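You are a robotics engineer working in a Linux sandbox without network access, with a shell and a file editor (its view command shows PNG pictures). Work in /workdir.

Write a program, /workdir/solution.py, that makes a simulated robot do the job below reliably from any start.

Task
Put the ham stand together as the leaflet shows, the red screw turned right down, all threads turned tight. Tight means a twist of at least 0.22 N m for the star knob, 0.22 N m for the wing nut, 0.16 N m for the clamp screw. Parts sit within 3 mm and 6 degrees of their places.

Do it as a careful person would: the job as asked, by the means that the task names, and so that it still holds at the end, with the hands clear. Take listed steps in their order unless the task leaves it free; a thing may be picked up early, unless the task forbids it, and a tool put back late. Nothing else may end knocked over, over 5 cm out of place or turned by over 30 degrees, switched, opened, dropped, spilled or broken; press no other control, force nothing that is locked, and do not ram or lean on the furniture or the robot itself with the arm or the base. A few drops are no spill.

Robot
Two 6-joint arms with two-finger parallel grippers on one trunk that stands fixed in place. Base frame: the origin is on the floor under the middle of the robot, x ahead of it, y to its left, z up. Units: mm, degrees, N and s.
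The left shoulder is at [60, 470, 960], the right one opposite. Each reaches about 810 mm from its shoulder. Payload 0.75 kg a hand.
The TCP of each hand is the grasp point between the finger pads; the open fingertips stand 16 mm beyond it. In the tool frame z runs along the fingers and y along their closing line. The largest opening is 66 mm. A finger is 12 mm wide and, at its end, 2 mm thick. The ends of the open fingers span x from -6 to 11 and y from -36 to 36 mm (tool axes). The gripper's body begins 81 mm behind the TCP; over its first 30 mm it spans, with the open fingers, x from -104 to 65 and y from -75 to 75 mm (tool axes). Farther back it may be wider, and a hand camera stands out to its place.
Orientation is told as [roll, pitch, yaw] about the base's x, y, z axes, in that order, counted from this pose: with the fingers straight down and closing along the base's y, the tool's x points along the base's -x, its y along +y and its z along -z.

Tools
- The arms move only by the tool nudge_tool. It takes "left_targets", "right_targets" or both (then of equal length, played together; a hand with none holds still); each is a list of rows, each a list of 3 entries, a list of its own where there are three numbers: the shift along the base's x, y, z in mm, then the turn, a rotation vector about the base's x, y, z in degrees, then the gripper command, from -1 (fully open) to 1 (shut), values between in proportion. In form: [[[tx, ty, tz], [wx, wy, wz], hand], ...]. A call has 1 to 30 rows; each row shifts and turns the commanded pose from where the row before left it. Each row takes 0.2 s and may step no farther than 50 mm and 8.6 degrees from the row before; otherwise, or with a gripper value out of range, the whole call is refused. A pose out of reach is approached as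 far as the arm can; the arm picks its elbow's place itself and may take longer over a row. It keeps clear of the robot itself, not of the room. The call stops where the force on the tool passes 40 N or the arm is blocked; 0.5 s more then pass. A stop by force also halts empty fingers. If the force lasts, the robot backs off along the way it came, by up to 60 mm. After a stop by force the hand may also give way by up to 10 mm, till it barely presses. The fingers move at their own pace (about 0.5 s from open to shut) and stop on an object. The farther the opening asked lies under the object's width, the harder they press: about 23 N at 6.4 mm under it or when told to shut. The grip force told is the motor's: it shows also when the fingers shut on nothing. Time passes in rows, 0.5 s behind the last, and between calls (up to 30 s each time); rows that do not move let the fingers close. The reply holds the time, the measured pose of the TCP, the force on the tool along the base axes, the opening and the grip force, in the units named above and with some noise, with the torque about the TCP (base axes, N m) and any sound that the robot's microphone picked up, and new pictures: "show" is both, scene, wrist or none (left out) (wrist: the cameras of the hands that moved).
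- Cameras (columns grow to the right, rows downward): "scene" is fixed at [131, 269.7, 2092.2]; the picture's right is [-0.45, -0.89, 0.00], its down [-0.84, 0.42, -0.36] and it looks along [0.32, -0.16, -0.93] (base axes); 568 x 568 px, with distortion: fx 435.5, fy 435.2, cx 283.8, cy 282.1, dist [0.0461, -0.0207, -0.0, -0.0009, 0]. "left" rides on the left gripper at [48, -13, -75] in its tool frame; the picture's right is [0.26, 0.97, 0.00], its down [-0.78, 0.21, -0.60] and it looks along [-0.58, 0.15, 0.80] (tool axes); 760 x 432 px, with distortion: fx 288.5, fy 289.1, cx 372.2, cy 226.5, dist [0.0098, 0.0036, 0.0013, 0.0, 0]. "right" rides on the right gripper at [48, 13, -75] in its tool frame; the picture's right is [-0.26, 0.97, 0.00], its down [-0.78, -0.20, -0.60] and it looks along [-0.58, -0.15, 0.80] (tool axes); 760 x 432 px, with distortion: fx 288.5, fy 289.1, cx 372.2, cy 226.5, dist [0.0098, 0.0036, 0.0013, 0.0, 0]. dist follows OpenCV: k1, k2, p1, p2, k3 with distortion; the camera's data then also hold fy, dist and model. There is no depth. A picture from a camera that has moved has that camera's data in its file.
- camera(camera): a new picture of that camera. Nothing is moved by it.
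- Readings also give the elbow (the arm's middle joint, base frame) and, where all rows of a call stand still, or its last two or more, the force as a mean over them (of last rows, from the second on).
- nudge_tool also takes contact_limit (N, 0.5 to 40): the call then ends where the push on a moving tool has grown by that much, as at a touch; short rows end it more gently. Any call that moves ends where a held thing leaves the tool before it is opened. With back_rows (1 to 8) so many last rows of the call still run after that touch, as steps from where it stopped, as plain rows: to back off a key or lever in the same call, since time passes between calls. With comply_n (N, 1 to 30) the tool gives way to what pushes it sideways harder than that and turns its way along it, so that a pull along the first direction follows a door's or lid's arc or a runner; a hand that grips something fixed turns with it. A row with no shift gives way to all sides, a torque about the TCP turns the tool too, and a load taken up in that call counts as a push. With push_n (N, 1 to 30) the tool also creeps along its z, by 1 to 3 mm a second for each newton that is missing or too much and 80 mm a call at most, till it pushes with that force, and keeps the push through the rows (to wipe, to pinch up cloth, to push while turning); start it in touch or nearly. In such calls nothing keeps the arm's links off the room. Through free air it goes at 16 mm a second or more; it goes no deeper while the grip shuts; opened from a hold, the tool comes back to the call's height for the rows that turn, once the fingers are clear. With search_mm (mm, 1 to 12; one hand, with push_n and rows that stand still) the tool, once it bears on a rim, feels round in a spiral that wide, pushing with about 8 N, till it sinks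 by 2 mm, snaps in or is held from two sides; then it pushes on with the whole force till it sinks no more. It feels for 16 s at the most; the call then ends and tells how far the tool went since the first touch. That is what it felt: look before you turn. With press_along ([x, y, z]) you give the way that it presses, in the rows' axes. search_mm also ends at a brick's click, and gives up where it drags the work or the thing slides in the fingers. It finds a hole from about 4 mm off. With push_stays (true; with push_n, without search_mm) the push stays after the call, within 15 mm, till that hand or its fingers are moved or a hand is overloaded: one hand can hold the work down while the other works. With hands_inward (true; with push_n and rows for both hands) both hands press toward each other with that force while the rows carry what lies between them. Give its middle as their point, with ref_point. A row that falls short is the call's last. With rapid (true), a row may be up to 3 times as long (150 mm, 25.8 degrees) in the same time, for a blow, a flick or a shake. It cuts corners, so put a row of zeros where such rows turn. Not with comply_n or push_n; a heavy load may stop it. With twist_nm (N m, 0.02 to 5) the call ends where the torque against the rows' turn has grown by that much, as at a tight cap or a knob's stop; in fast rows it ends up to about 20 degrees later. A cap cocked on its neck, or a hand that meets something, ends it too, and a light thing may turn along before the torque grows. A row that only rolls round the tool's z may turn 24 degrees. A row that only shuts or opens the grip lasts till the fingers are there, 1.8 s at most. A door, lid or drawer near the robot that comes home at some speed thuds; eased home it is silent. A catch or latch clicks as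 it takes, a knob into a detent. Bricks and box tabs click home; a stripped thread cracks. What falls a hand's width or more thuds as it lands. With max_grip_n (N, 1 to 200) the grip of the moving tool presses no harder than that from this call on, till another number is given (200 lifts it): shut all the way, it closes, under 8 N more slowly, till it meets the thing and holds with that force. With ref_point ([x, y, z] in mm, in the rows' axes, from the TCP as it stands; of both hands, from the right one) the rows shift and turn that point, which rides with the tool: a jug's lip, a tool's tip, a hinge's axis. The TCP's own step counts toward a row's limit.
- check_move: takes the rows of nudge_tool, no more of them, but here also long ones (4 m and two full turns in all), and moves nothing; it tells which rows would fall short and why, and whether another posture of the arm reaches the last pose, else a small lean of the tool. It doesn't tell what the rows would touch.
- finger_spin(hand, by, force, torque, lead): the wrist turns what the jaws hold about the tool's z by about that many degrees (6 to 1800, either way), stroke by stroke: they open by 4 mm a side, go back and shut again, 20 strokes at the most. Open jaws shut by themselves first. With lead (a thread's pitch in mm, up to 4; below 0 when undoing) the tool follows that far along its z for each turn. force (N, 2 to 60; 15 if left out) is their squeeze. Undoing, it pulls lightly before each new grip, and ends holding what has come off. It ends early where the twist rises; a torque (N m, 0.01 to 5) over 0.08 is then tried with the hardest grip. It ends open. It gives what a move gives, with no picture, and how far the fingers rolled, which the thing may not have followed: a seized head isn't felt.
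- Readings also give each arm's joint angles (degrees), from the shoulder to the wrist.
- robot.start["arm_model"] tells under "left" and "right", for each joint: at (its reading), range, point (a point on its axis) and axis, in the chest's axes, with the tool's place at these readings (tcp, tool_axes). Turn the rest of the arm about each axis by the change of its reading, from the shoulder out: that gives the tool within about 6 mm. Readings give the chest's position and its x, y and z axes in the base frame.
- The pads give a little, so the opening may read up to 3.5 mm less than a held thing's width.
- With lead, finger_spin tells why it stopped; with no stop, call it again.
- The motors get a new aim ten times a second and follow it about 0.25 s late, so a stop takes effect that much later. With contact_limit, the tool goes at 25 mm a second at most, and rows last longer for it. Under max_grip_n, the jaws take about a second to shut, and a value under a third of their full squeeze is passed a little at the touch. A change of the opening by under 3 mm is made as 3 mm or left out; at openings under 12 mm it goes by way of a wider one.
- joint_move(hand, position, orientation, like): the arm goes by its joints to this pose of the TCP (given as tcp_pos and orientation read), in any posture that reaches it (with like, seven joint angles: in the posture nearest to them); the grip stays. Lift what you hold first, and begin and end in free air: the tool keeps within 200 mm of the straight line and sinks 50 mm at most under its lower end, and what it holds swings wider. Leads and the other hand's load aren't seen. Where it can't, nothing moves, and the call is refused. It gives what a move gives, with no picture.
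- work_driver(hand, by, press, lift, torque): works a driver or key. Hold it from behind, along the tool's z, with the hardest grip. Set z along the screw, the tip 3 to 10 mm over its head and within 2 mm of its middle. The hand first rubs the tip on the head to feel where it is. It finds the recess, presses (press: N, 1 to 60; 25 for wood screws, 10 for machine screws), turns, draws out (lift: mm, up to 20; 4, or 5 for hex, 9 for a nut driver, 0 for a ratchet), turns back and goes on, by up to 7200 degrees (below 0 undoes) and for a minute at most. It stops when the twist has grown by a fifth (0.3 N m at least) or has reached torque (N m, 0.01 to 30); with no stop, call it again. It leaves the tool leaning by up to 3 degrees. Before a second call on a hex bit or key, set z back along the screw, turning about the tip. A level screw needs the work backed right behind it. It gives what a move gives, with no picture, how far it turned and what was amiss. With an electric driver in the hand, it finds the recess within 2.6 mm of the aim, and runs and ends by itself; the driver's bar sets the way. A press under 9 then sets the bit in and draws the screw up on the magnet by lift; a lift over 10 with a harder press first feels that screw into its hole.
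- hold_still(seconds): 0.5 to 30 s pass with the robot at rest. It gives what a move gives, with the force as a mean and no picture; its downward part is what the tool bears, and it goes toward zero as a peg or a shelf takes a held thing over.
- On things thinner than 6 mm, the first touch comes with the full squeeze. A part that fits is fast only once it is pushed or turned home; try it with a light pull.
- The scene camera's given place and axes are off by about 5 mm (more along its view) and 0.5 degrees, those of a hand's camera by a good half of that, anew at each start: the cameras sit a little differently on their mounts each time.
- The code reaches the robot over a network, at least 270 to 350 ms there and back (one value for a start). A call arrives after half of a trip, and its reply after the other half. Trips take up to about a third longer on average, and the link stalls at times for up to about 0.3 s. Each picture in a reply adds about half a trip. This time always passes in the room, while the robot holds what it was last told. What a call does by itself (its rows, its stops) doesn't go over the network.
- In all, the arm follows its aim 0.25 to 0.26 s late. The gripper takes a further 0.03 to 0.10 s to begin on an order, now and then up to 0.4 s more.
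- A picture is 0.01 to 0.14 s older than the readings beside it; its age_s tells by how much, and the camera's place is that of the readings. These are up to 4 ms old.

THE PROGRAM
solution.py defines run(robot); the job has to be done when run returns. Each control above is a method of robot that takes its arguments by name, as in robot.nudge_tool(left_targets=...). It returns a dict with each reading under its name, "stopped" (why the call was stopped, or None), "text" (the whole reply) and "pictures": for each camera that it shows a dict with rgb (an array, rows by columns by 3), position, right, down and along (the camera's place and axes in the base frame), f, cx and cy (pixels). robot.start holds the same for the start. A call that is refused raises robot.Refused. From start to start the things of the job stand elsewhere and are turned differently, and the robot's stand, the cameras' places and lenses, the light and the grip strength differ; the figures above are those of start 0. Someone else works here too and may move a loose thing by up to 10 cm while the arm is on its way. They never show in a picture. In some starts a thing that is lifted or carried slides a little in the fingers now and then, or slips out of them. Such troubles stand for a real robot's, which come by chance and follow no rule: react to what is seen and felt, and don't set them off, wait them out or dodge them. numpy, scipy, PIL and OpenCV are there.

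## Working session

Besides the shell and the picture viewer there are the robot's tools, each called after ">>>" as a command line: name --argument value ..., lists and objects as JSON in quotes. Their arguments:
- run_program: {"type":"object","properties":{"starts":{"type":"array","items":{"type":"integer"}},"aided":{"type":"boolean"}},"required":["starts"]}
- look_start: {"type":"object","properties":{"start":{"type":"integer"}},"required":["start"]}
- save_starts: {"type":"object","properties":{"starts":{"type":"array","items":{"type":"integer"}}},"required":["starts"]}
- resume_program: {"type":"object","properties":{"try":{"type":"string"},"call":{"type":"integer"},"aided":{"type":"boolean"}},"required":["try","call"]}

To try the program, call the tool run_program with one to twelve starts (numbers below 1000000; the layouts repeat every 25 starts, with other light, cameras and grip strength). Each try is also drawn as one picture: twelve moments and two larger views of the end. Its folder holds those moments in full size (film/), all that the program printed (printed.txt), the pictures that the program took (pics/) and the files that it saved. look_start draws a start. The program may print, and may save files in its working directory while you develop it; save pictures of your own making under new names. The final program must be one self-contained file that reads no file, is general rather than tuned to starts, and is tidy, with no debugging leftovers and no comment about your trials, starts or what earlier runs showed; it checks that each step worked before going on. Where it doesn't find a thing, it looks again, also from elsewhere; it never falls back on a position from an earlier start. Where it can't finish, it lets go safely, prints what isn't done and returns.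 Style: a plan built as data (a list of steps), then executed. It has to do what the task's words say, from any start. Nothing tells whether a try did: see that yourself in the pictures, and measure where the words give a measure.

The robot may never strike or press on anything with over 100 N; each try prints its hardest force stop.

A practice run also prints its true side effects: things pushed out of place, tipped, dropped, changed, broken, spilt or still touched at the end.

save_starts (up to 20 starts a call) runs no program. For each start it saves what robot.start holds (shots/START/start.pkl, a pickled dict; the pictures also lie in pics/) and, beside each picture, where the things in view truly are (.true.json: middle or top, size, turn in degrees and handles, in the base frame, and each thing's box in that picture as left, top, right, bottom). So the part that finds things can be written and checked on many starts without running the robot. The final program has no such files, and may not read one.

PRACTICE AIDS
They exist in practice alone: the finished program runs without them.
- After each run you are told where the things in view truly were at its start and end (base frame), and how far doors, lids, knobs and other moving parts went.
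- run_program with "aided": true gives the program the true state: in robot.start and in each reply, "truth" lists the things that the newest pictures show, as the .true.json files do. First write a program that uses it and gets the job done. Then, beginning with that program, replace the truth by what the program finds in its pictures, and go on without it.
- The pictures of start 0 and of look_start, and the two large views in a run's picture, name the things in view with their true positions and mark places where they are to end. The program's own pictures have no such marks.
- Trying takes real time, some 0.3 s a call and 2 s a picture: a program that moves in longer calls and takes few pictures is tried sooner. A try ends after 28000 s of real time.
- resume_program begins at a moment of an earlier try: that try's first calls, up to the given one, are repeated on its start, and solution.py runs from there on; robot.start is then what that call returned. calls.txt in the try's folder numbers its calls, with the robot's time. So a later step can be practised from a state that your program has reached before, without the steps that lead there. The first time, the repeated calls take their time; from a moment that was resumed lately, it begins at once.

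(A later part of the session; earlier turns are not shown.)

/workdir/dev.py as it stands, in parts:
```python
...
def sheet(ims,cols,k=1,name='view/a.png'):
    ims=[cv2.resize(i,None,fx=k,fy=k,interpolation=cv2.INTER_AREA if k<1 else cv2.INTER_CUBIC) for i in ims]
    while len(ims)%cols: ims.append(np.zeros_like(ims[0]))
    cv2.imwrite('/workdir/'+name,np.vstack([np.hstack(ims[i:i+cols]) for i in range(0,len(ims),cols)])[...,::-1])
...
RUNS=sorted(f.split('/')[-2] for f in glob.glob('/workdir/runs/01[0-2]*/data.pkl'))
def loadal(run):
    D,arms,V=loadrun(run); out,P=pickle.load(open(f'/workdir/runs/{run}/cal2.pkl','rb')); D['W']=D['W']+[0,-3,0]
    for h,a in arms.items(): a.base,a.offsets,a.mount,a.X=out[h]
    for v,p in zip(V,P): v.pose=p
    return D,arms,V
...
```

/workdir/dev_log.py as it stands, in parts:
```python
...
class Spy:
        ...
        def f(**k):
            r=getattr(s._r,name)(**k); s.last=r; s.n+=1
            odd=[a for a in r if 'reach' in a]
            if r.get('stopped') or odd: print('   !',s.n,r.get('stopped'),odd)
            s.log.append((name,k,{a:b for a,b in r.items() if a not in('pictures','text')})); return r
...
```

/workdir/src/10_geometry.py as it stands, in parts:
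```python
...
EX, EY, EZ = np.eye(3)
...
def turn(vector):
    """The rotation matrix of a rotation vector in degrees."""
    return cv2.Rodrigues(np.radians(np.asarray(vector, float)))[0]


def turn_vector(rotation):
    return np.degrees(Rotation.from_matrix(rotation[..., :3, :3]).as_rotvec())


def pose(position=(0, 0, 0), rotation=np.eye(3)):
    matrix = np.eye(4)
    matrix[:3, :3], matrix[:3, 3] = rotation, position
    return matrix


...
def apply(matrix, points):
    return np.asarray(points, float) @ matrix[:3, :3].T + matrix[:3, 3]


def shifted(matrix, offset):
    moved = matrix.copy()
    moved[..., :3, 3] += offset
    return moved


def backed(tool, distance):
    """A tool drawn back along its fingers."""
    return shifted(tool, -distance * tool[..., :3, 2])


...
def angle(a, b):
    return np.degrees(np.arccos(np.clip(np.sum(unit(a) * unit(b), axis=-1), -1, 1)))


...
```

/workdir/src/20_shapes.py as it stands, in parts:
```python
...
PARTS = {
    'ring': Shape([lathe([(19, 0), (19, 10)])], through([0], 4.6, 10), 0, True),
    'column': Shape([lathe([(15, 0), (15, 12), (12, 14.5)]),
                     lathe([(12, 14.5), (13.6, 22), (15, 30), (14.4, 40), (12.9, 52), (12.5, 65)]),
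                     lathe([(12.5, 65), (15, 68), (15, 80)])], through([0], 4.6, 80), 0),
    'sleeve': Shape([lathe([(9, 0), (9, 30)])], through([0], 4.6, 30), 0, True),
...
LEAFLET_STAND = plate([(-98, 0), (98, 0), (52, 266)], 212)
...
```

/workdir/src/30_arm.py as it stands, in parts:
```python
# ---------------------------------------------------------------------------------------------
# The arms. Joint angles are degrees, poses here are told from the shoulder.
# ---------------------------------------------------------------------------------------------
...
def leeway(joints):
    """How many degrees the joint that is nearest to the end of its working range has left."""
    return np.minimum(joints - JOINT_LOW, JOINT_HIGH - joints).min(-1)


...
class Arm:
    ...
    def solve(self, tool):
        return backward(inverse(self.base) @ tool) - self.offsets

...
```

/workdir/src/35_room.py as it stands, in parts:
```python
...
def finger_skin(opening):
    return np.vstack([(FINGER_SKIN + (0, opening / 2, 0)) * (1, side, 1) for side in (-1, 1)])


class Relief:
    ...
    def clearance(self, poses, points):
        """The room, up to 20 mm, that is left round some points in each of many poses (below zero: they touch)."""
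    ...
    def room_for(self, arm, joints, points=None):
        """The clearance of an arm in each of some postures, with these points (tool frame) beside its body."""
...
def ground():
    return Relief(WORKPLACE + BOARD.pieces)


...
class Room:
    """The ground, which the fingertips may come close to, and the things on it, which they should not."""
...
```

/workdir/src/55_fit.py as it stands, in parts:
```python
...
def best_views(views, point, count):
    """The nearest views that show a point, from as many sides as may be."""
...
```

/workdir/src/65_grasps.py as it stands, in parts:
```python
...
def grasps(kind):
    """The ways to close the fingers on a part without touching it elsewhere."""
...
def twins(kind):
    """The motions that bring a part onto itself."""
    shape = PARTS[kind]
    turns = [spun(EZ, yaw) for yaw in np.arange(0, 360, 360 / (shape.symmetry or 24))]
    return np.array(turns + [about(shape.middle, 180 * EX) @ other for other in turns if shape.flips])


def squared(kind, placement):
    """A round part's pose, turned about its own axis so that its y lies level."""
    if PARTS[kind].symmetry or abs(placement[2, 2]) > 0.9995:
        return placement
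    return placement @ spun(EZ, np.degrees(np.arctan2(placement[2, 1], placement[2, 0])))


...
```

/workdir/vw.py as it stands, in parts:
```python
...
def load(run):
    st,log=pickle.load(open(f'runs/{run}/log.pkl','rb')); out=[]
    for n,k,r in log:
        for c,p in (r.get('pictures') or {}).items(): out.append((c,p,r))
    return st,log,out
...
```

```bash
cd /workdir; cat src/65_grasps.py src/90_plan.py tplan.py dev.py dev_log.py e3.py build.py
```

```text
# ---------------------------------------------------------------------------------------------
# Grasps, and chains of them that bring a part from where it lies to its seat.
# ---------------------------------------------------------------------------------------------
@dataclass
class Pinch:
    """Where the pads meet a part: the point between them, their closing line, the width there and how poor a hold it is."""
    point: tuple
    line: tuple
    width: float
    penalty: float = 0.0

    @property
    def opening(self):
        return min(self.width + 13, WIDEST)


PINCHES = {
    'ring': [Pinch((0, 0, 5.5), EY, 38), Pinch((0, 0, 7.7), EY, 38, 1)],
    'column': [Pinch((0, 0, 74), EY, 30, 0.5), Pinch((0, 0, 34), EY, 30)],
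    'sleeve': [Pinch((0, 0, 15), EY, 18), Pinch((0, 0, 22), EY, 18, 0.5)],
    'yoke': [Pinch((0, 0, 7), EY, 26), Pinch((22, 0, 12), EY, 26, 0.5), Pinch((0, 0, 5.5), EZ, 11, 3)],
    'bar': [Pinch((0, 0, 6), EY, 26), Pinch((0, 0, 8.5), EY, 26, 0.5), Pinch((20, 0, 7), EY, 26, 1.5)],
    'knob': [Pinch((0, 0, 21.5), EY, 29), Pinch((0, 0, 21.5), EX, 34, 1.5), Pinch((0, 0, 6), EY, 18, 2)],
    'screw': [Pinch((0, 0, 38), EY, 25.5), Pinch((0, 0, 38), EX, 30, 1)],
    'foot': [Pinch((0, 0, 20), EY, 24), Pinch((0, 0, 20), EX, 24), Pinch((0, 0, 5), EY, 44, 1)],
    'nut': [Pinch((0, 0, 14.5), EX, 40, 1), Pinch((0, 0, 6.5), EY, 16), Pinch((0, 5, 5), EZ, 10, 2)],
    'cradle': [Pinch((0, 0, 28), EY, 37), Pinch((0, 0, 17), EX, 12, 3), Pinch((36, 9, 46), (-0.47, 0, 0.88), 4.6, 3)],
    'dish': [Pinch((0, 0, 13), EY, 56), Pinch((22, 0, 13), EY, 56, 1)],
    'pin': [Pinch((0, 0, 46), EY, 12), Pinch((0, 0, 33), EY, 12, 1)],
}
RESTS = {'knob': [UP, SIDE], 'screw': [SIDE], 'nut': [UP, SIDE], 'cradle': [SIDE, DOWN]}     # all others: upright
PAD_MIDDLE, FINGERTIP = 2.5, 16.0
REGRASP = 7.0           # what it costs to put a part down and take it anew
SPOTS = ([(x, y, DECK) for x, y in ((-52, 20), (0, -55), (-52, 85), (52, 60), (0, 115), (52, -15), (-52, -15))]
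         + [(x, side * y, MAT_TOP) for x in (-75, -30, 30) for y in (270, 330, 390, 450) for side in (1, -1)])
ROUGH_SKIN = np.vstack([skin(HAND_BODY, 22.0), skin(fingers(40), 18.0)])
HOVER = 22.0            # how far over a seat's entry a part is brought first


@dataclass
class Grasp:
    pinch: Pinch
    hold: np.ndarray    # the tool in the part's frame
    penalty: float


@cache
def grasps(kind):
    """The ways to close the fingers on a part without touching it elsewhere."""
    shape, found, body, jaws = PARTS[kind], [], Shape(HAND_BODY), cache(lambda opening: Shape(fingers(opening)))
    for pinch, side, pitch, (depth, penalty) in itertools.product(
            PINCHES[kind], (1, -1), np.arange(0, 360, 7.5), ((3.5, 1.2), (6.5, 0.3), (10, 0))):
        line = side * unit(np.array(pinch.line, float))
        if side < 0 and pinch.point[:2] == (0, 0) and line[2] == 0:
            continue
        along = turn(line * pitch) @ unit(np.cross(line, EY if abs(line[1]) < 0.9 else EX))
        axes = np.c_[np.cross(line, along), line, along]
        hold = pose(pinch.point - axes @ (PAD_MIDDLE, 0, FINGERTIP - depth), axes)
        part = apply(inverse(hold), shape.skin)
        touching = [(jaws(pinch.width + 2.5).distance(part), 0), (body.distance(part), 5)]
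        coming = [(jaws(pinch.opening).distance(part + back * EZ), 1) for back in (10, 25)]
        if all(distance.min() > least for distance, least in touching + coming):
            found.append(Grasp(pinch, hold, pinch.penalty + penalty))
    return found


@cache
def twins(kind):
    """The motions that bring a part onto itself."""
    shape = PARTS[kind]
    turns = [spun(EZ, yaw) for yaw in np.arange(0, 360, 360 / (shape.symmetry or 24))]
    return np.array(turns + [about(shape.middle, 180 * EX) @ other for other in turns if shape.flips])


def squared(kind, placement):
    """A round part's pose, turned about its own axis so that its y lies level."""
    if PARTS[kind].symmetry or abs(placement[2, 2]) > 0.9995:
        return placement
    return placement @ spun(EZ, np.degrees(np.arctan2(placement[2, 1], placement[2, 0])))


def pick_risk(room, arm, tools, opening):
    return room.risk_along(arm, [tools, backed(tools, 15), backed(tools, 40), shifted(tools, 30 * EZ)], opening)


def seat_risk(room, arm, tools, opening, step):
    """For tools that hold a part in its seat: the risk of bringing it there, and how far above it they have to let go."""
    falls = [fall for fall in (0, 8, 16, 25, 35, 50, 65) if fall <= step.free_fall]
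    above = np.arange(step.depth + HOVER, falls[-1], -25)
    risk, best = room.risk_along(arm, [shifted(tools, up * EZ) for up in above], opening), np.full(len(tools), np.inf)
    heights = np.zeros(len(tools))
    for fall in reversed(falls):
        some, there = np.isfinite(risk), shifted(tools, fall * EZ)
        risk[some] = np.maximum(risk[some], room.risk(arm, there[some], opening))
        total = risk + fall / 15
        better = total < best
        total[better] += room.risk(arm, backed(there[better], 30), opening) / 2
        better = total < best
        best[better], heights[better] = total[better], fall
    return best, heights


def rough_risk(room, arm, tools, opening):
    """A quick guess at pick_risk for open ground."""
    joints = arm.solve(tools)
    slack = np.minimum(leeway(joints), leeway(arm.solve(shifted(tools, 30 * EZ)))) - 1
    risk = np.where(slack > 0, 3 * np.exp(-abs(slack) / 4), np.inf)
    for relief, points, least, weight, fade in ((ground(), np.vstack(fingers(opening)), 0.9, 3, 1.5),
                                                (room.whole, np.vstack(HAND_BODY), 6, 15, 4),
                                                (room.things, ROUGH_SKIN, 9, 25, 4)):
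        some = np.isfinite(risk)
        clearance = relief.clearance(tools[some], points)
        risk[some] += np.where(clearance > least, weight * np.exp(-abs(clearance) / fade), np.inf)
    return risk


class Planner:
    """Weighs the ways to bring one kind of part into the seat of a step."""

    def __init__(self, arms, room, step, seat):
        self.arms, self.room, self.step, self.seat = arms, room, step, seat
        self.grasps, self.twins = grasps(step.kind), twins(step.kind)
        self.penalty = np.array([grasp.penalty for grasp in self.grasps])
        self.seating = self.table(seat, lambda *how: seat_risk(*how, step)[0]).min(-1)

    def table(self, placement, risk_of, wanted=True):
        """Risks by arm, grasp and twin for a part that lies so."""
        tools = squared(self.step.kind, placement) @ self.twins @ np.array([[grasp.hold] for grasp in self.grasps])
        openings = np.array([[grasp.pinch.opening] for grasp in self.grasps])
        risks = np.full((len(self.arms), *tools.shape[:2]), np.inf)
        wanted = np.broadcast_to(wanted, risks.shape) & (tools[..., 2, 2] < 0.05)
        for (k, arm), opening in itertools.product(enumerate(self.arms), np.unique(openings)):
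            some = wanted[k] & (openings == opening)
            if some.any():
                risks[k][some] = risk_of(self.room, arm, tools[some], opening)
        return risks

    @cached_property
    def placements(self):
        """Poses in which the part can rest on free, flat ground."""
        shape, spots = PARTS[self.step.kind], []
        for spot in np.array(SPOTS, float):
            around = spot + lathe([(0, 0), (0.4 * shape.radius, 0), (0.8 * shape.radius, 0)], sides=12)
            if (self.room.things.height(around, 12).max() < spot[2] and np.ptp(ground().height(around)) < 1
                    and all(norm(spot - other) > 75 for other in spots)):
                spots.append(spot)
        return np.array([pose(spot - rotation @ shape.middle * (1, 1, 0) - (shape.corners @ rotation[2]).min() * EZ, rotation)
                         for spot in spots for rotation in attitudes(self.step.kind, RESTS.get(self.step.kind, [UP]), 20)])

    @cached_property
    def onward(self):
        """What it costs to go on from each placement, and from each grasp by way of a placement."""
        via = np.stack([self.table(placement, rough_risk).min(-1) for placement in self.placements], -1)
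        held = self.seating
        for _ in range(3):
            lying = REGRASP + (via + (self.penalty + held)[..., None]).min((0, 1))
            detour = (via + lying).min(-1)
            held = np.minimum(self.seating, detour)
        return lying, detour

    def choose(self, placement):
        """The cost of the best chain for a part that lies so, with its arm, first grasp and tool pose."""
        picking = self.table(placement, pick_risk) + self.penalty[:, None]
        costs = picking + self.seating[..., None]
        if costs.min() > picking.min() + self.seating.min() + REGRASP and len(self.placements):
            costs = np.minimum(costs, picking + self.onward[1][..., None])
        arm, grasp, twin = np.unravel_index(costs.argmin(), costs.shape)
        return costs.min(), self.arms[arm], grasp, squared(self.step.kind, placement) @ self.twins[twin]


# ---------------------------------------------------------------------------------------------
# The job, in the leaflet's order.
# ---------------------------------------------------------------------------------------------
@dataclass
class Step:
    name: str
    kind: str
    seat: np.ndarray        # the part's pose on the board when it is home
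    entry: float            # the height at which its underside meets the post or hole
    free_fall: float = 0    # from how high over its seat it may be left to slide home
    lead_in: float = 0      # for a thread: how far it goes on before it has to be turned
    twist: float = 0        # for a thread: the twist that makes it tight, N m

    @property
    def depth(self):
        return self.entry - self.seat[2, 3]


def pair(name, kind, x, y, z, entry, **more):
    return [Step(f'{side} {name}', kind, pose((sign * x, y, z)), entry, **more) for side, sign in (('far', 1), ('near', -1))]


PLAN = [
    Step('cradle foot on the studs', 'foot', pose((0, STUD_Y, DECK)), STUD_TOP),
    *pair('wing nut', 'nut', STUD_X, STUD_Y, DECK + 8, STUD_TOP, lead_in=3, twist=0.22),
    Step('cradle in its foot', 'cradle', pose((0, STUD_Y, DECK + 8)), DECK + 28, free_fall=10),
    Step('drip dish in the recess', 'dish', pose((0, RECESS_Y, DECK - 5), turn(90 * EZ)), DECK),
    *pair('steady pin', 'pin', PIN_X, PIN_Y, DECK - 17, DECK),
    *pair('foot ring', 'ring', ROD_X, ROD_Y, DECK, ROD_TOP, free_fall=65),
    *pair('column', 'column', ROD_X, ROD_Y, DECK + 10, ROD_TOP, free_fall=50),
    Step('yoke on the columns', 'yoke', pose((0, ROD_Y, DECK + 90)), ROD_TOP, free_fall=35),
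    *pair('spacer sleeve', 'sleeve', ROD_X, ROD_Y, DECK + 118, ROD_TOP, free_fall=25),
    Step('clamp bar', 'bar', pose((0, ROD_Y, DECK + 148)), ROD_TOP, free_fall=10),
    *pair('star knob', 'knob', ROD_X, ROD_Y, DECK + 160, ROD_TOP, lead_in=6, twist=0.22),
    Step('red clamp screw', 'screw', pose((0, ROD_Y, DECK + 135.5)), DECK + 160, lead_in=4, twist=0.16),
]
from dev import *
for k in PARTS: t=time.time(); print(k,len(grasps(k)),round(time.time()-t,1),end='; ')
print()
only=sys.argv[2].split(',') if len(sys.argv)>2 else list(PARTS)
for run in eval('RUNS'+sys.argv[1]):
    D,arms,V=loadal(run); del V; P=pickle.load(open(f'runs/{run}/parts1.pkl','rb')); TL=pickle.load(open(f'runs/{run}/leaf2.pkl','rb')); TL=pose(TL[:3,3]*(1,1,0),turn([0,0,turn_vector(TL)[2]]))
    for p in P: p['done']=False
    out=[]; t=time.time()
    for st in PLAN:
        C=[p for p in P if p['kind']==st.kind and not p['done']]
        if not C: continue
        p=C[0]
        if st.kind in only:
            room=Room([apply(TL,LEAFLET_STAND)]+[apply(o['pose'],x) for o in P if o is not p for x in PARTS[o['kind']].pieces])
            pl=Planner(list(arms.values()),room,st,st.seat); c,a,g,T=pl.choose(p['pose']); direct=pl.seating[pl.arms.index(a),g]
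            viaq='onward' in pl.__dict__ and pl.onward[1][pl.arms.index(a),g]<direct
            tag='' if np.isfinite(c) else '(pick %.0f seat %.0f)'%(pl.table(p['pose'],pick_risk).min(),pl.seating.min())
            if c>7 or viaq: out.append(f"{st.kind}{'^%d'%p['truth']['tilt'] if p['truth']['tilt'] else ''}:{a.side[0]}{c:.0f}{'*' if viaq else ''}{tag}")
        p['pose']=st.seat; p['done']=True
    print(run[-2:],D['W'][:2].astype(int),' '.join(out),'%.0fs'%(time.time()-t),flush=True)
import glob,sys
for f in sorted(glob.glob('/workdir/src/*.py'))+['/workdir/dev_log.py']: exec(compile(open(f).read(),f,'exec'))
class Fake:
    def __init__(s,start): s.start=start
def loadrun(run):
    D=pickle.load(open(f'/workdir/runs/{run}/data.pkl','rb')); arms={h:Arm(Fake(D['start']),h) for h in SHOULDERS}; V=[]
    for a in arms.values(): a.base=shifted(a.base,-D['W'])
    for s in D['shots']:
        p=dict(s['pic'],rgb=cv2.imread(f'/workdir/runs/{run}/'+s['file'])[...,::-1].copy())
        if s['side']=='scene': v=View(p); v.pose=shifted(v.pose,-D['W'])
        else: a=arms[s['side']]; a.opening=s['opening']; v=View(p,a,s['joints'])
        v.shot=s; V.append(v)
    return D,arms,V
def sheet(ims,cols,k=1,name='view/a.png'):
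    ims=[cv2.resize(i,None,fx=k,fy=k,interpolation=cv2.INTER_AREA if k<1 else cv2.INTER_CUBIC) for i in ims]
    while len(ims)%cols: ims.append(np.zeros_like(ims[0]))
    cv2.imwrite('/workdir/'+name,np.vstack([np.hstack(ims[i:i+cols]) for i in range(0,len(ims),cols)])[...,::-1])
def loadcal(run):
    D,arms,V=loadrun(run); out,P=pickle.load(open(f'/workdir/runs/{run}/cal.pkl','rb'))
    for h,a in arms.items(): a.base,a.offsets,a.mount,a.X=out[h]
    for v,p in zip(V,P): v.pose=p
    return D,arms,V
def rect(v,o,u,w,W,H,k=4,gain=1.2,grid=10):
    a,b=np.meshgrid((np.arange(int(W*k))+.5)/k-W/2,H/2-(np.arange(int(H*k))+.5)/k)
    uv=v.project(np.array(o)+a[...,None]*np.array(u)+b[...,None]*np.array(w)).astype('f')
    im=cv2.remap(v.rgb,uv[...,0],uv[...,1],cv2.INTER_CUBIC); im=(255*np.clip(im/255*gain,0,1)**.8).astype(np.uint8); ov=im.copy()
    for t in range(-900,901,grid) if grid else []:
        X_=int((t+W/2)*k); Y_=int((H/2-t)*k); col=(255,0,0) if t==0 else (0,255,255)
        cv2.line(ov,(X_,0),(X_,im.shape[0]),col,1); cv2.line(ov,(0,Y_),(im.shape[1],Y_),col,1)
    return cv2.addWeighted(im,.75,ov,.25,0)
def grad_border(view,kind,uv,n,is_rim,rg):
    rg=round(float(np.median(rg))*4)/4
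    if not hasattr(view,'soft'): view.soft=cv2.GaussianBlur(np.sqrt(view.rgb.astype('f')/255),(0,0),.7)
    d=np.arange(-rg-1,rg+1.01,.25); Q=uv[:,None]+n[:,None]*d[:,None]; tt=np.c_[-n[:,1],n[:,0]][:,None]
    prof=np.mean([cv2.remap(view.soft,(Q+tt*k)[...,0].astype('f'),(Q+tt*k)[...,1].astype('f'),cv2.INTER_CUBIC) for k in (-1.5,0,1.5)],0)
    g=np.linalg.norm(prof[:,4:]-prof[:,:-4],axis=2); d=d[2:-2]; j=(g*np.exp(-.5*(d/rg)**2)).argmax(1); r=np.arange(len(j))
    for _ in range(4): j=np.clip(j,1,len(d)-2); j=j+np.stack([g[r,j-1],g[r,j],g[r,j+1]]).argmax(0)-1
    return d[j],np.minimum(g[r,j]/.05,1)*(j>0)*(j<len(d)-1)
def draw(v,items,centre=None,sz=(100,100),k=3,gain=1.3):
    c=v.project(np.array(centre,float)) if centre is not None else np.array(sz)/2
    M=np.array([[k,0,(sz[0]/2-c[0])*k],[0,k,(sz[1]/2-c[1])*k]])
    im=cv2.warpAffine(np.clip(v.rgb*gain,0,255).astype(np.uint8),M,(int(sz[0]*k),int(sz[1]*k)),flags=cv2.INTER_CUBIC)
    for sh,T in items:
        o=outline(sh,T,v)
        for u,h in zip(o[1]*k+M[:,2],o[4]): cv2.circle(im,(int(u[0]*8),int(u[1]*8)),7,(255,0,255) if h else (0,255,0),-1,cv2.LINE_AA,3)
    return im
RUNS=sorted(f.split('/')[-2] for f in glob.glob('/workdir/runs/01[0-2]*/data.pkl'))
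def loadal(run):
    D,arms,V=loadrun(run); out,P=pickle.load(open(f'/workdir/runs/{run}/cal2.pkl','rb')); D['W']=D['W']+[0,-3,0]
    for h,a in arms.items(): a.base,a.offsets,a.mount,a.X=out[h]
    for v,p in zip(V,P): v.pose=p
    return D,arms,V
def truth_poses(t,W):
    sh=PARTS[KIND[t['name']]]; c=np.array(t['centre'])-W; sz=np.array(t['size']); H=t['foot_top_z'][1]-t['foot_top_z'][0]
    if t['tilt']==0: Rs=[turn([0,0,t['yaw']])]
    else:
        a=np.radians(np.arange(0,360,1.)); tl=np.radians(t['tilt']); up=np.c_[np.sin(tl)*np.cos(a),np.sin(tl)*np.sin(a),np.cos(tl)+0*a]
        Rs=[]; ok=abs(abs(up)@sz-H); good=np.nonzero(ok<max(1.2,ok.min()+.3))[0]; keep=[]
        for i in sorted(good,key=lambda i:ok[i]):
            if all(angle(up[i],up[j])>5 for j in keep): keep.append(i)
        for u in up[keep]: Rs.append(Rotation.from_euler('xyz',[np.arctan2(u[1],u[2]),-np.arcsin(u[0]),np.radians(t['yaw'])]).as_matrix())
    return [pose(c-R@sh.middle,R) for R in Rs]

import pickle,time,json,os
np.set_printoptions(suppress=True,linewidth=200,precision=2)
class Spy:
    """records what the robot is told and answers"""
    def __init__(s,robot): s._r=robot; s.start=robot.start; s.Refused=robot.Refused; s.log=[]; s.last=robot.start; s.n=0
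    def __getattr__(s,name):
        def f(**k):
            r=getattr(s._r,name)(**k); s.last=r; s.n+=1
            odd=[a for a in r if 'reach' in a]
            if r.get('stopped') or odd: print('   !',s.n,r.get('stopped'),odd)
            s.log.append((name,k,{a:b for a,b in r.items() if a not in('pictures','text')})); return r
        return f
def layout_of(start):
    """board centre in the base frame, from the aided truth"""
    for s in range(25):
        T=json.load(open(f'/workdir/shots/{s}/pics/000_scene.true.json'))['things']
        if sum(any(norm(np.subtract(t['centre'],u['centre']))<3 for u in start['truth']) for t in T)>9: return s,np.r_[np.array(json.load(open('/workdir/boards.json'))[str(s)])+[2,-2],900]
KIND={'column foot ring':'ring','turned column':'column','spacer sleeve':'sleeve','steady pin':'pin','notched yoke':'yoke','clamp bar':'bar','cradle foot':'foot','ham cradle':'cradle','drip dish':'dish','star knob':'knob','wing nut':'nut','clamp screw':'screw'}
def survey_stops(arm):
    s=1 if arm.side=='left' else -1; out=[]
    for x,y,db,tilt in [(120,560,0,10),(-40,520,35,-10),(-20,380,-30,-10),(130,400,20,20),(110,250,-35,25),(-30,250,25,0),(40,150,10,25),(0,60,-15,20),(30,-20,15,40),(-20,130,-40,30),(60,330,-60,15),(60,450,55,25)]:
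        t=np.array([x,s*y,0.]); b=heading(t-arm.base[:3,3])+s*db
        for more in range(0,60,5):
            R=aim(b,tilt+more); sight=R@arm.mount[:3,:3]@unit(np.array([0,-.42,1])); h=(275 if y>330 else 330)-more*1.5
            T=pose(t+sight*h/sight[2]-R@arm.mount[:3,3],R); q=arm.solve(T)
            if leeway(q)>0 and ROOM.room_for(arm,q[None],finger_skin(66))[0]>13: out.append(q); break
    return out
def run(robot):
    global ROOM
    robot=Spy(robot); lay,W=layout_of(robot.start); rng=np.random.default_rng(int(robot.start['pictures']['left']['rgb'].sum()))
    arms=[Arm(robot,h) for h in SHOULDERS]; shots=[]; things={}
    def note(r):
        for t in r.get('truth',[]): things[(t['name'],)+tuple(np.round(np.array(t['centre'])/5))]=t
    def snap(a,kind):
        v=a.look(); r=robot.last; note(r); name=f'v{len(shots):03d}.png'; cv2.imwrite(name,v.rgb[...,::-1])
        shots.append(dict(file=name,side=a.side,kind=kind,opening=a.opening,pic={k:x for k,x in r['pictures'][a.side].items() if k!='rgb'},truth=r.get('truth'),joints=v.joints))
    def scene():
        r=robot.camera(camera='scene'); note(r); p=r['pictures']['scene']; name=f'v{len(shots):03d}.png'; cv2.imwrite(name,p['rgb'][...,::-1])
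        shots.append(dict(file=name,side='scene',kind='scene',pic={k:x for k,x in p.items() if k!='rgb'},truth=r.get('truth')))
    note(robot.start); ground=Relief(WORKPLACE+BOARD.pieces+[lathe([(14,0),(14,216)],(x,ROD_Y)) for x in(-48,48)]+POSTS.pieces)
    ROOM=Relief([box((-130,232),(200,600),(0,100)),box((-130,232),(-660,-50),(0,85))],ground); scene()
    for a in arms:
        a.base=shifted(a.base,-W); a.slide(shifted(a.tool,[0,0,50]),30)
    for a in arms: a.home=backward(pose([190,0,200],aim(0,0)))+[60 if a.side=='left' else -60,0,0,0,0,0]; a.travel([a.home])
    scene(); snap(arms[0],'home'); snap(arms[1],'home')
    for x,y,b in [(0,430,0),(0,300,0),(60,400,90),(-50,350,60),(100,330,-30),(50,500,-90),(-60,480,-60),(0,230,-60)]:
        a=arms[0]; q=a.solve(pose([(x+W[0]-131)*.66+131-W[0],(y+W[1]-270)*.66+270-W[1],260],aim(b,10)))
        if leeway(q)>0 and len({k[0] for k in things})<12: a.travel(route(a,ROOM,q,finger_skin(66))); scene()
    for a in arms:
        st=survey_stops(a); print(a.side,len(st))
        for q in st:
            try: a.travel(route(a,ROOM,q,finger_skin(66))); snap(a,'survey')
            except Trouble as e: print(e)
        a.travel(route(a,ROOM,a.home,finger_skin(66)))
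    def solid(t):
        c=np.array(t['centre'])-W; sz=np.array(t['size'])/2
        if t['tilt']==0: return apply(pose(c,turn([0,0,t['yaw']])),box(*[(-v-3,v+3) for v in sz]))
        return lathe([(norm(sz)+3,0),(norm(sz)+3,t['foot_top_z'][1]-897)],c[:2])
    ROOM=Relief([solid(t) for t in things.values() if t['name'] in KIND],ground); print(lay,W,len(things),{t['name'] for t in things.values()}-set(KIND))
    for a in arms:
        s=1 if a.side=='left' else -1
        P=[np.array(t['centre'])-W for t in things.values() if t['name'] in KIND]; P=[p for p in P if s*p[1]>0]
        P+=[np.array(t['centre'])-W for t in things.values() if s<0 and t['name'] in('wing nut','clamp screw')]
        P+=[np.array(p) for p in ([(48,152,200),(-48,152,200),(0,152,60)] if s>0 else [(44,-148,45),(0,-60,32)])]
        for p in sorted(P,key=lambda p:-s*p[1]):
            w=rng.choice([66,66,50,rng.uniform(10,45)]); Q,C,room=lookouts(a,ROOM,p+rng.normal(0,8,3),[rng.uniform(115,170),rng.uniform(150,220)],np.vstack([finger_skin(66),finger_skin(w)]))
            Q=Q[room>14]
            if not len(Q): continue
            q=Q[np.argmin(norm(Q-a.joints,axis=1)*rng.uniform(.25,1,len(Q))+30*rng.random(len(Q)))]
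            try: rt=route(a,ROOM,q,np.vstack([finger_skin(a.opening),finger_skin(w)]))
            except Trouble as e: print(e); continue
            a.width=w; a.travel(rt); snap(a,'close')
        a.travel(route(a,ROOM,a.home,finger_skin(66)))
    start={k:v for k,v in robot.start.items() if k!='pictures'}; start['pictures']={c:{k:x for k,x in p.items() if k!='rgb'} for c,p in robot.start['pictures'].items()}
    pickle.dump(dict(start=start,layout=lay,W=W,shots=shots,things=list(things.values())),open('data.pkl','wb')); print('cpu',time.process_time())
import sys,glob
fs=[f for a in sys.argv[1:] for f in sorted(glob.glob(a))]
open('solution.py','w').write(''.join(open(f).read() for f in fs)); print(fs)
```

View /workdir/start0/pics/000_scene.png

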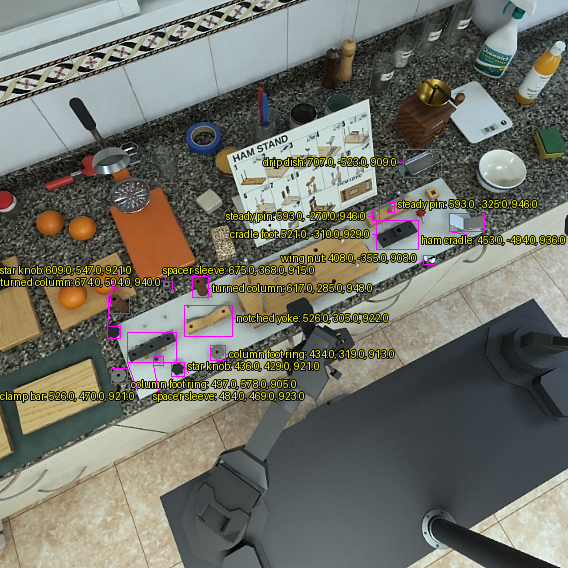

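```bash
cd /workdir; cat > tab2.py <<'E'
from dev import *
for run in RUNS:
    D=pickle.load(open(f'/workdir/runs/{run}/data.pkl','rb')); P=pickle.load(open(f'runs/{run}/parts1.pkl','rb'))
    print(run[-2:],D['W'][:2].astype(int),' '.join('%s(%d,%d,%d%s)'%(p['kind'][:3],*apply(p['pose'],PARTS[p['kind']].middle),'^%d'%p['truth']['tilt'] if p['truth']['tilt'] else '') for p in sorted(P,key=lambda p:p['kind']) if p['kind'] in ('nut','screw','cradle','dish','foot','yoke','bar','pin')))
E
OPENBLAS_NUM_THREADS=1 python tab2.py
```

```text
26 [473   3] bar(67,501,13) cra(97,-531,35) dis(-27,-561,14^9) foo(-39,-372,25^7) nut(-97,-241,16^90) nut(120,-435,8^90) pin(69,-270,45) pin(69,-325,45) scr(3,-236,20^90) yok(2,305,22)
38 [523 -47] bar(84,546,14) cra(151,-545,18^90) dis(-26,-522,15) foo(-1,-310,28) nut(112,-354,10^80) pin(70,-270,46) pin(69,-325,46) yok(2,304,22) yok(27,369,21)
25 [523   3] bar(3,470,20) cra(-70,-494,36) dis(183,-522,7) foo(-1,-310,28) nut(-114,-355,8^89) nut(123,-401,7^90) pin(69,-270,45) pin(69,-325,45) scr(11,-408,20^90) yok(2,305,21)
27 [423 103] bar(11,557,10^26) cra(224,-434,28) dis(-64,-539,16) foo(-1,-310,28) nut(-123,-193,7^121) nut(18,-404,16^90) pin(69,-270,45) pin(69,-325,45) scr(89,-454,20^90) yok(2,304,21)
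28 [473  53] bar(-4,561,11^11) cra(256,-410,28) dis(0,-524,16) foo(-1,-309,28) nut(-116,-148,8^89) nut(-94,-448,16^90) pin(69,-270,45) pin(69,-325,45) scr(137,-522,9^74) yok(3,304,21)
29 [423 -47] bar(127,539,7^1) cra(148,-552,28) dis(-36,-436,15) foo(-2,-310,28) nut(-123,-290,7^121) nut(-94,-370,15^90) pin(69,-270,45) pin(69,-325,45) scr(75,-459,21^90) yok(2,305,21)
30 [423 103] bar(-27,467,19^5) cra(78,-585,18^90) dis(-54,-447,15) foo(-1,-310,26) nut(104,-443,15^90) nut(-94,-603,7^90) pin(70,-270,45) pin(70,-325,45) scr(-110,-310,12^90) yok(2,304,21)
31 [423 103] bar(-21,542,15^7) cra(125,-542,28) dis(-67,-520,14) foo(-1,-310,28) nut(-118,-313,7^90) nut(180,-386,8^90) pin(69,-270,45) pin(69,-325,45) scr(-55,-314,20^90) yok(13,354,21)
32 [573  53] bar(-68,567,10^10) cra(67,-484,37) dis(-66,-504,15) foo(-2,-310,29) nut(-63,-321,16^90) nut(146,-430,8^90) pin(69,-270,46) pin(69,-325,47) scr(-43,-408,21^90) yok(2,305,21)
33 [473   3] bar(2,470,21) cra(43,-501,36) dis(-97,-433,15) foo(-1,-310,28) nut(-117,-331,8^89) nut(-124,-221,8^90) pin(69,-270,46) pin(69,-325,45) yok(2,305,21)
34 [423   3] bar(79,426,14) cra(137,-554,28) dis(-71,-488,15) foo(-1,-310,28) nut(-62,-224,15^90) nut(-107,-173,16^84) pin(69,-269,46) pin(70,-324,45) yok(2,304,22)
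35 [473 103] bar(-123,431,10^19) cra(167,-498,28) dis(-37,-539,15) foo(-1,-310,28) nut(-121,-318,7^90) nut(-123,-113,8^90) pin(69,-270,46) pin(69,-325,45) scr(23,-445,20^90) yok(2,305,22)
36 [373 103] bar(138,491,6) cra(18,-436,36) dis(-32,-549,15) foo(-9,-245,21) nut(-118,-241,7^90) pin(69,-270,45) pin(70,-325,45) yok(130,332,17^19)
37 [473   3] bar(97,548,13) cra(63,-446,36) dis(-39,-475,15) foo(-2,-310,28) nut(-117,-342,8^90) nut(47,-533,16^90) pin(69,-270,46) pin(69,-325,46) scr(-75,-240,20^90) yok(96,239,22)
39 [423 103] bar(78,540,14) cra(-2,-445,36) dis(-42,-555,15^11) foo(-10,-277,29) nut(-113,-433,9^81) nut(-119,-479,8^90) pin(69,-270,46) pin(70,-325,45) scr(164,-482,12^90) yok(-123,509,18^24)
40 [423 103] bar(-72,298,14) cra(106,-496,36) dis(-77,-508,16) foo(-1,-310,28) nut(-123,-338,10) nut(-121,-425,7^90) pin(69,-270,46) pin(69,-325,46) scr(-31,-430,20^90) yok(125,452,14)
41 [523 -47] bar(-24,476,20^7) cra(27,-609,19^90) dis(-63,-446,16) foo(-72,-246,21) nut(-96,-333,16^90) nut(-87,-538,16^90) pin(69,-270,46) pin(69,-325,45) scr(148,-482,12^90) yok(2,304,22)
42 [423  53] bar(-46,568,6) cra(198,-447,27) dis(-10,-506,15) foo(-62,-267,21) nut(0,-394,15^90) nut(85,-528,16^90) pin(69,-270,45) pin(70,-325,45) scr(92,-462,20^90) yok(127,484,19^10)
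43 [473   3] bar(50,578,12^4) cra(68,-484,36) dis(-22,-507,15) foo(-2,-310,28) nut(-107,-144,16^90) nut(121,-517,7^128) pin(69,-270,46) pin(69,-325,46) scr(-68,-290,20^90) yok(21,286,21)
44 [373 203] bar(66,527,14) cra(12,-504,36) dis(-76,-529,16) foo(-1,-309,28) nut(-122,-39,7^90) nut(-86,-369,16^90) pin(69,-270,45) pin(70,-325,45) yok(142,179,13^90)
45 [423  53] bar(2,470,21) cra(42,-448,36) dis(-39,-475,14) foo(-33,-275,26^15) nut(-125,-260,8^90) nut(98,-230,15^90) pin(70,-269,45) pin(70,-324,45) scr(141,-395,12^90) yok(88,288,22)
46 [523   3] bar(-43,408,14) cra(67,-485,36) dis(176,-463,9) foo(-26,-473,21) nut(-54,-293,15^90) nut(-127,-257,7^90) pin(70,-270,46) pin(69,-326,46) yok(2,305,22)
47 [523  53] bar(92,557,14^4) cra(157,-542,28) dis(-30,-534,15) foo(-39,-281,26^12) nut(-105,-222,15^90) nut(-108,-428,15^90) pin(70,-270,45) pin(69,-325,45) yok(2,305,22)
48 [473   3] bar(36,456,17^21) cra(-27,-536,36) dis(271,-408,9) foo(-6,-318,28) nut(-100,-498,16^90) nut(-118,-330,8^90) pin(70,-270,45) pin(69,-325,46) scr(-7,-443,20^90) yok(144,329,14)
49 [423 103] bar(39,481,18^20) cra(91,-496,36) dis(59,-574,13^8) foo(-13,-299,28) nut(-26,-415,16^90) nut(-116,-336,7^90) pin(70,-269,45) pin(70,-325,45) scr(81,-437,20^90) yok(152,304,14)
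```

```bash
cd /workdir; cat > diag1.py <<'E'
from dev import *
def why(room,arm,tools,opening):
    st=[tools, backed(tools, 15), backed(tools, 40), shifted(tools, 30 * EZ)]; pts=finger_skin(opening)
    ok=np.ones(len(tools),bool); out=[]
    lw=[leeway(arm.solve(t))>0 for t in st]; out.append('reach %s'%[int(x.sum()) for x in lw]); ok=np.all(lw,0)
    if not ok.any(): return out
    t=tools[ok]; j=arm.solve(t)
    g=ground().clearance(t,pts); b=room.whole.room_for(arm,j); f=room.things.clearance(t,pts)
    out.append('n %d ground %d body %d fingers %d | gb %d gf %d; best f %.1f best b %.1f tilt>=%.0f'%(len(t),(g>.8).sum(),(b>0).sum(),(f>.8).sum(),((g>.8)&(b>0)).sum(),((g>.8)&(f>.8)).sum(),f[(g>.8)&(b>0)].max(initial=-99),b[(g>.8)&(f>.8)].max(initial=-99),angle(t[:,:3,2],-EZ).min()))
    return out
for run,kind,idx in eval(sys.argv[1]):
    run=[r for r in RUNS if r.endswith(str(run))][0]
    D,arms,V=loadal(run); P=pickle.load(open(f'runs/{run}/parts1.pkl','rb')); TL=pickle.load(open(f'runs/{run}/leaf2.pkl','rb')); TL=pose(TL[:3,3]*(1,1,0),turn([0,0,turn_vector(TL)[2]]))
    p=[p for p in P if p['kind']==kind][idx]
    order=[s.kind for s in PLAN]
    room=Room([apply(TL,LEAFLET_STAND)]+[apply(o['pose'],x) for o in P if o is not p and order.index(o['kind'])>=order.index(kind) for x in PARTS[o['kind']].pieces])
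    print(run,kind,p['pose'][:3,3].round(),'leaflet',TL[:3,3].round(),'shoulder',[a.base[:3,3].round() for a in arms.values()])
    for pinch in PINCHES[kind]:
        G=[g for g in grasps(kind) if g.pinch is pinch]
        if not G: print('  none',pinch); continue
        tools=(squared(kind,p['pose'])@twins(kind)@np.array([[g.hold] for g in G])).reshape(-1,4,4); tools=tools[tools[:,2,2]<.05]
        for a in arms.values():
            w=why(room,a,tools,pinch.opening)
            if len(w)>1 or (a.side=='left')==(p['pose'][1,3]>0): print('  ',pinch.point,pinch.width,a.side,len(tools),w)
    c=apply(p['pose'],PARTS[kind].middle); vs=best_views([v for v in V if v.arm],c,2)
    ims=globals().setdefault('ims',[]); ims+=[cv2.resize(np.clip(v.rgb*1.2,0,255).astype(np.uint8),None,fx=.8,fy=.8,interpolation=cv2.INTER_AREA) for v in vs]
sheet(ims,2)
E
rm -f view/*.png; OPENBLAS_NUM_THREADS=1 python diag1.py "[(38,'nut',0),(25,'dish',0),(27,'cradle',0),(27,'bar',0),(48,'dish',0)]"
```

```text
010_start38 nut [ 122. -352.    8.] leaflet [ 252. -146.   -0.] shoulder [array([-463.,  520.,   58.]), array([-461., -422.,   60.])]
   (0, 0, 14.5) 40 right 144 ['reach [57, 60, 60, 54]', 'n 54 ground 0 body 21 fingers 0 | gb 0 gf 0; best f -99.0 best b -99.0 tilt>=5']
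   (0, 0, 6.5) 16 right 168 ['reach [111, 111, 114, 114]', 'n 111 ground 0 body 0 fingers 0 | gb 0 gf 0; best f -99.0 best b -99.0 tilt>=79']
   (0, 5, 5) 10 right 98 ['reach [0, 0, 0, 0]']
011_start25 dish [ 184. -522.   -2.] leaflet [ 247. -127.   -0.] shoulder [array([-463.,  471.,   59.]), array([-460., -471.,   61.])]
   (0, 0, 13) 56 right 150 ['reach [0, 0, 0, 0]']
   (22, 0, 13) 56 right 292 ['reach [0, 0, 0, 0]']
011_start27 cradle [ 224. -434.    1.] leaflet [ 259. -144.   -0.] shoulder [array([-364.,  370.,   59.]), array([-362., -571.,   58.])]
   (0, 0, 28) 37 right 150 ['reach [0, 0, 0, 0]']
   (0, 0, 17) 12 right 14 ['reach [7, 5, 5, 7]', 'n 5 ground 0 body 0 fingers 5 | gb 0 gf 0; best f -99.0 best b -99.0 tilt>=82']
   (36, 9, 46) 4.6 right 300 ['reach [117, 117, 111, 111]', 'n 108 ground 105 body 0 fingers 71 | gb 0 gf 68; best f -99.0 best b -3.6 tilt>=63']
011_start27 bar [ 11. 555.   5.] leaflet [ 259. -144.   -0.] shoulder [array([-364.,  370.,   59.]), array([-362., -571.,   58.])]
   (0, 0, 6) 26 left 300 ['reach [204, 200, 192, 198]', 'n 192 ground 0 body 72 fingers 0 | gb 0 gf 0; best f -99.0 best b -99.0 tilt>=26']
   (0, 0, 8.5) 26 left 300 ['reach [204, 200, 192, 198]', 'n 192 ground 2 body 71 fingers 0 | gb 2 gf 0; best f 0.0 best b -99.0 tilt>=26']
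   (20, 0, 7) 26 left 516 ['reach [371, 354, 330, 354]', 'n 330 ground 0 body 135 fingers 0 | gb 0 gf 0; best f -99.0 best b -99.0 tilt>=26']
012_start48 dish [ 272. -409.    0.] leaflet [ 274. -146.   -0.] shoulder [array([-416.,  471.,   60.]), array([-411., -468.,   60.])]
   (0, 0, 13) 56 right 150 ['reach [45, 45, 45, 33]', 'n 33 ground 18 body 2 fingers 0 | gb 2 gf 0; best f -81.2 best b -99.0 tilt>=37']
   (22, 0, 13) 56 right 292 ['reach [74, 75, 80, 79]', 'n 70 ground 46 body 6 fingers 0 | gb 6 gf 0; best f -53.3 best b -99.0 tilt>=30']
```

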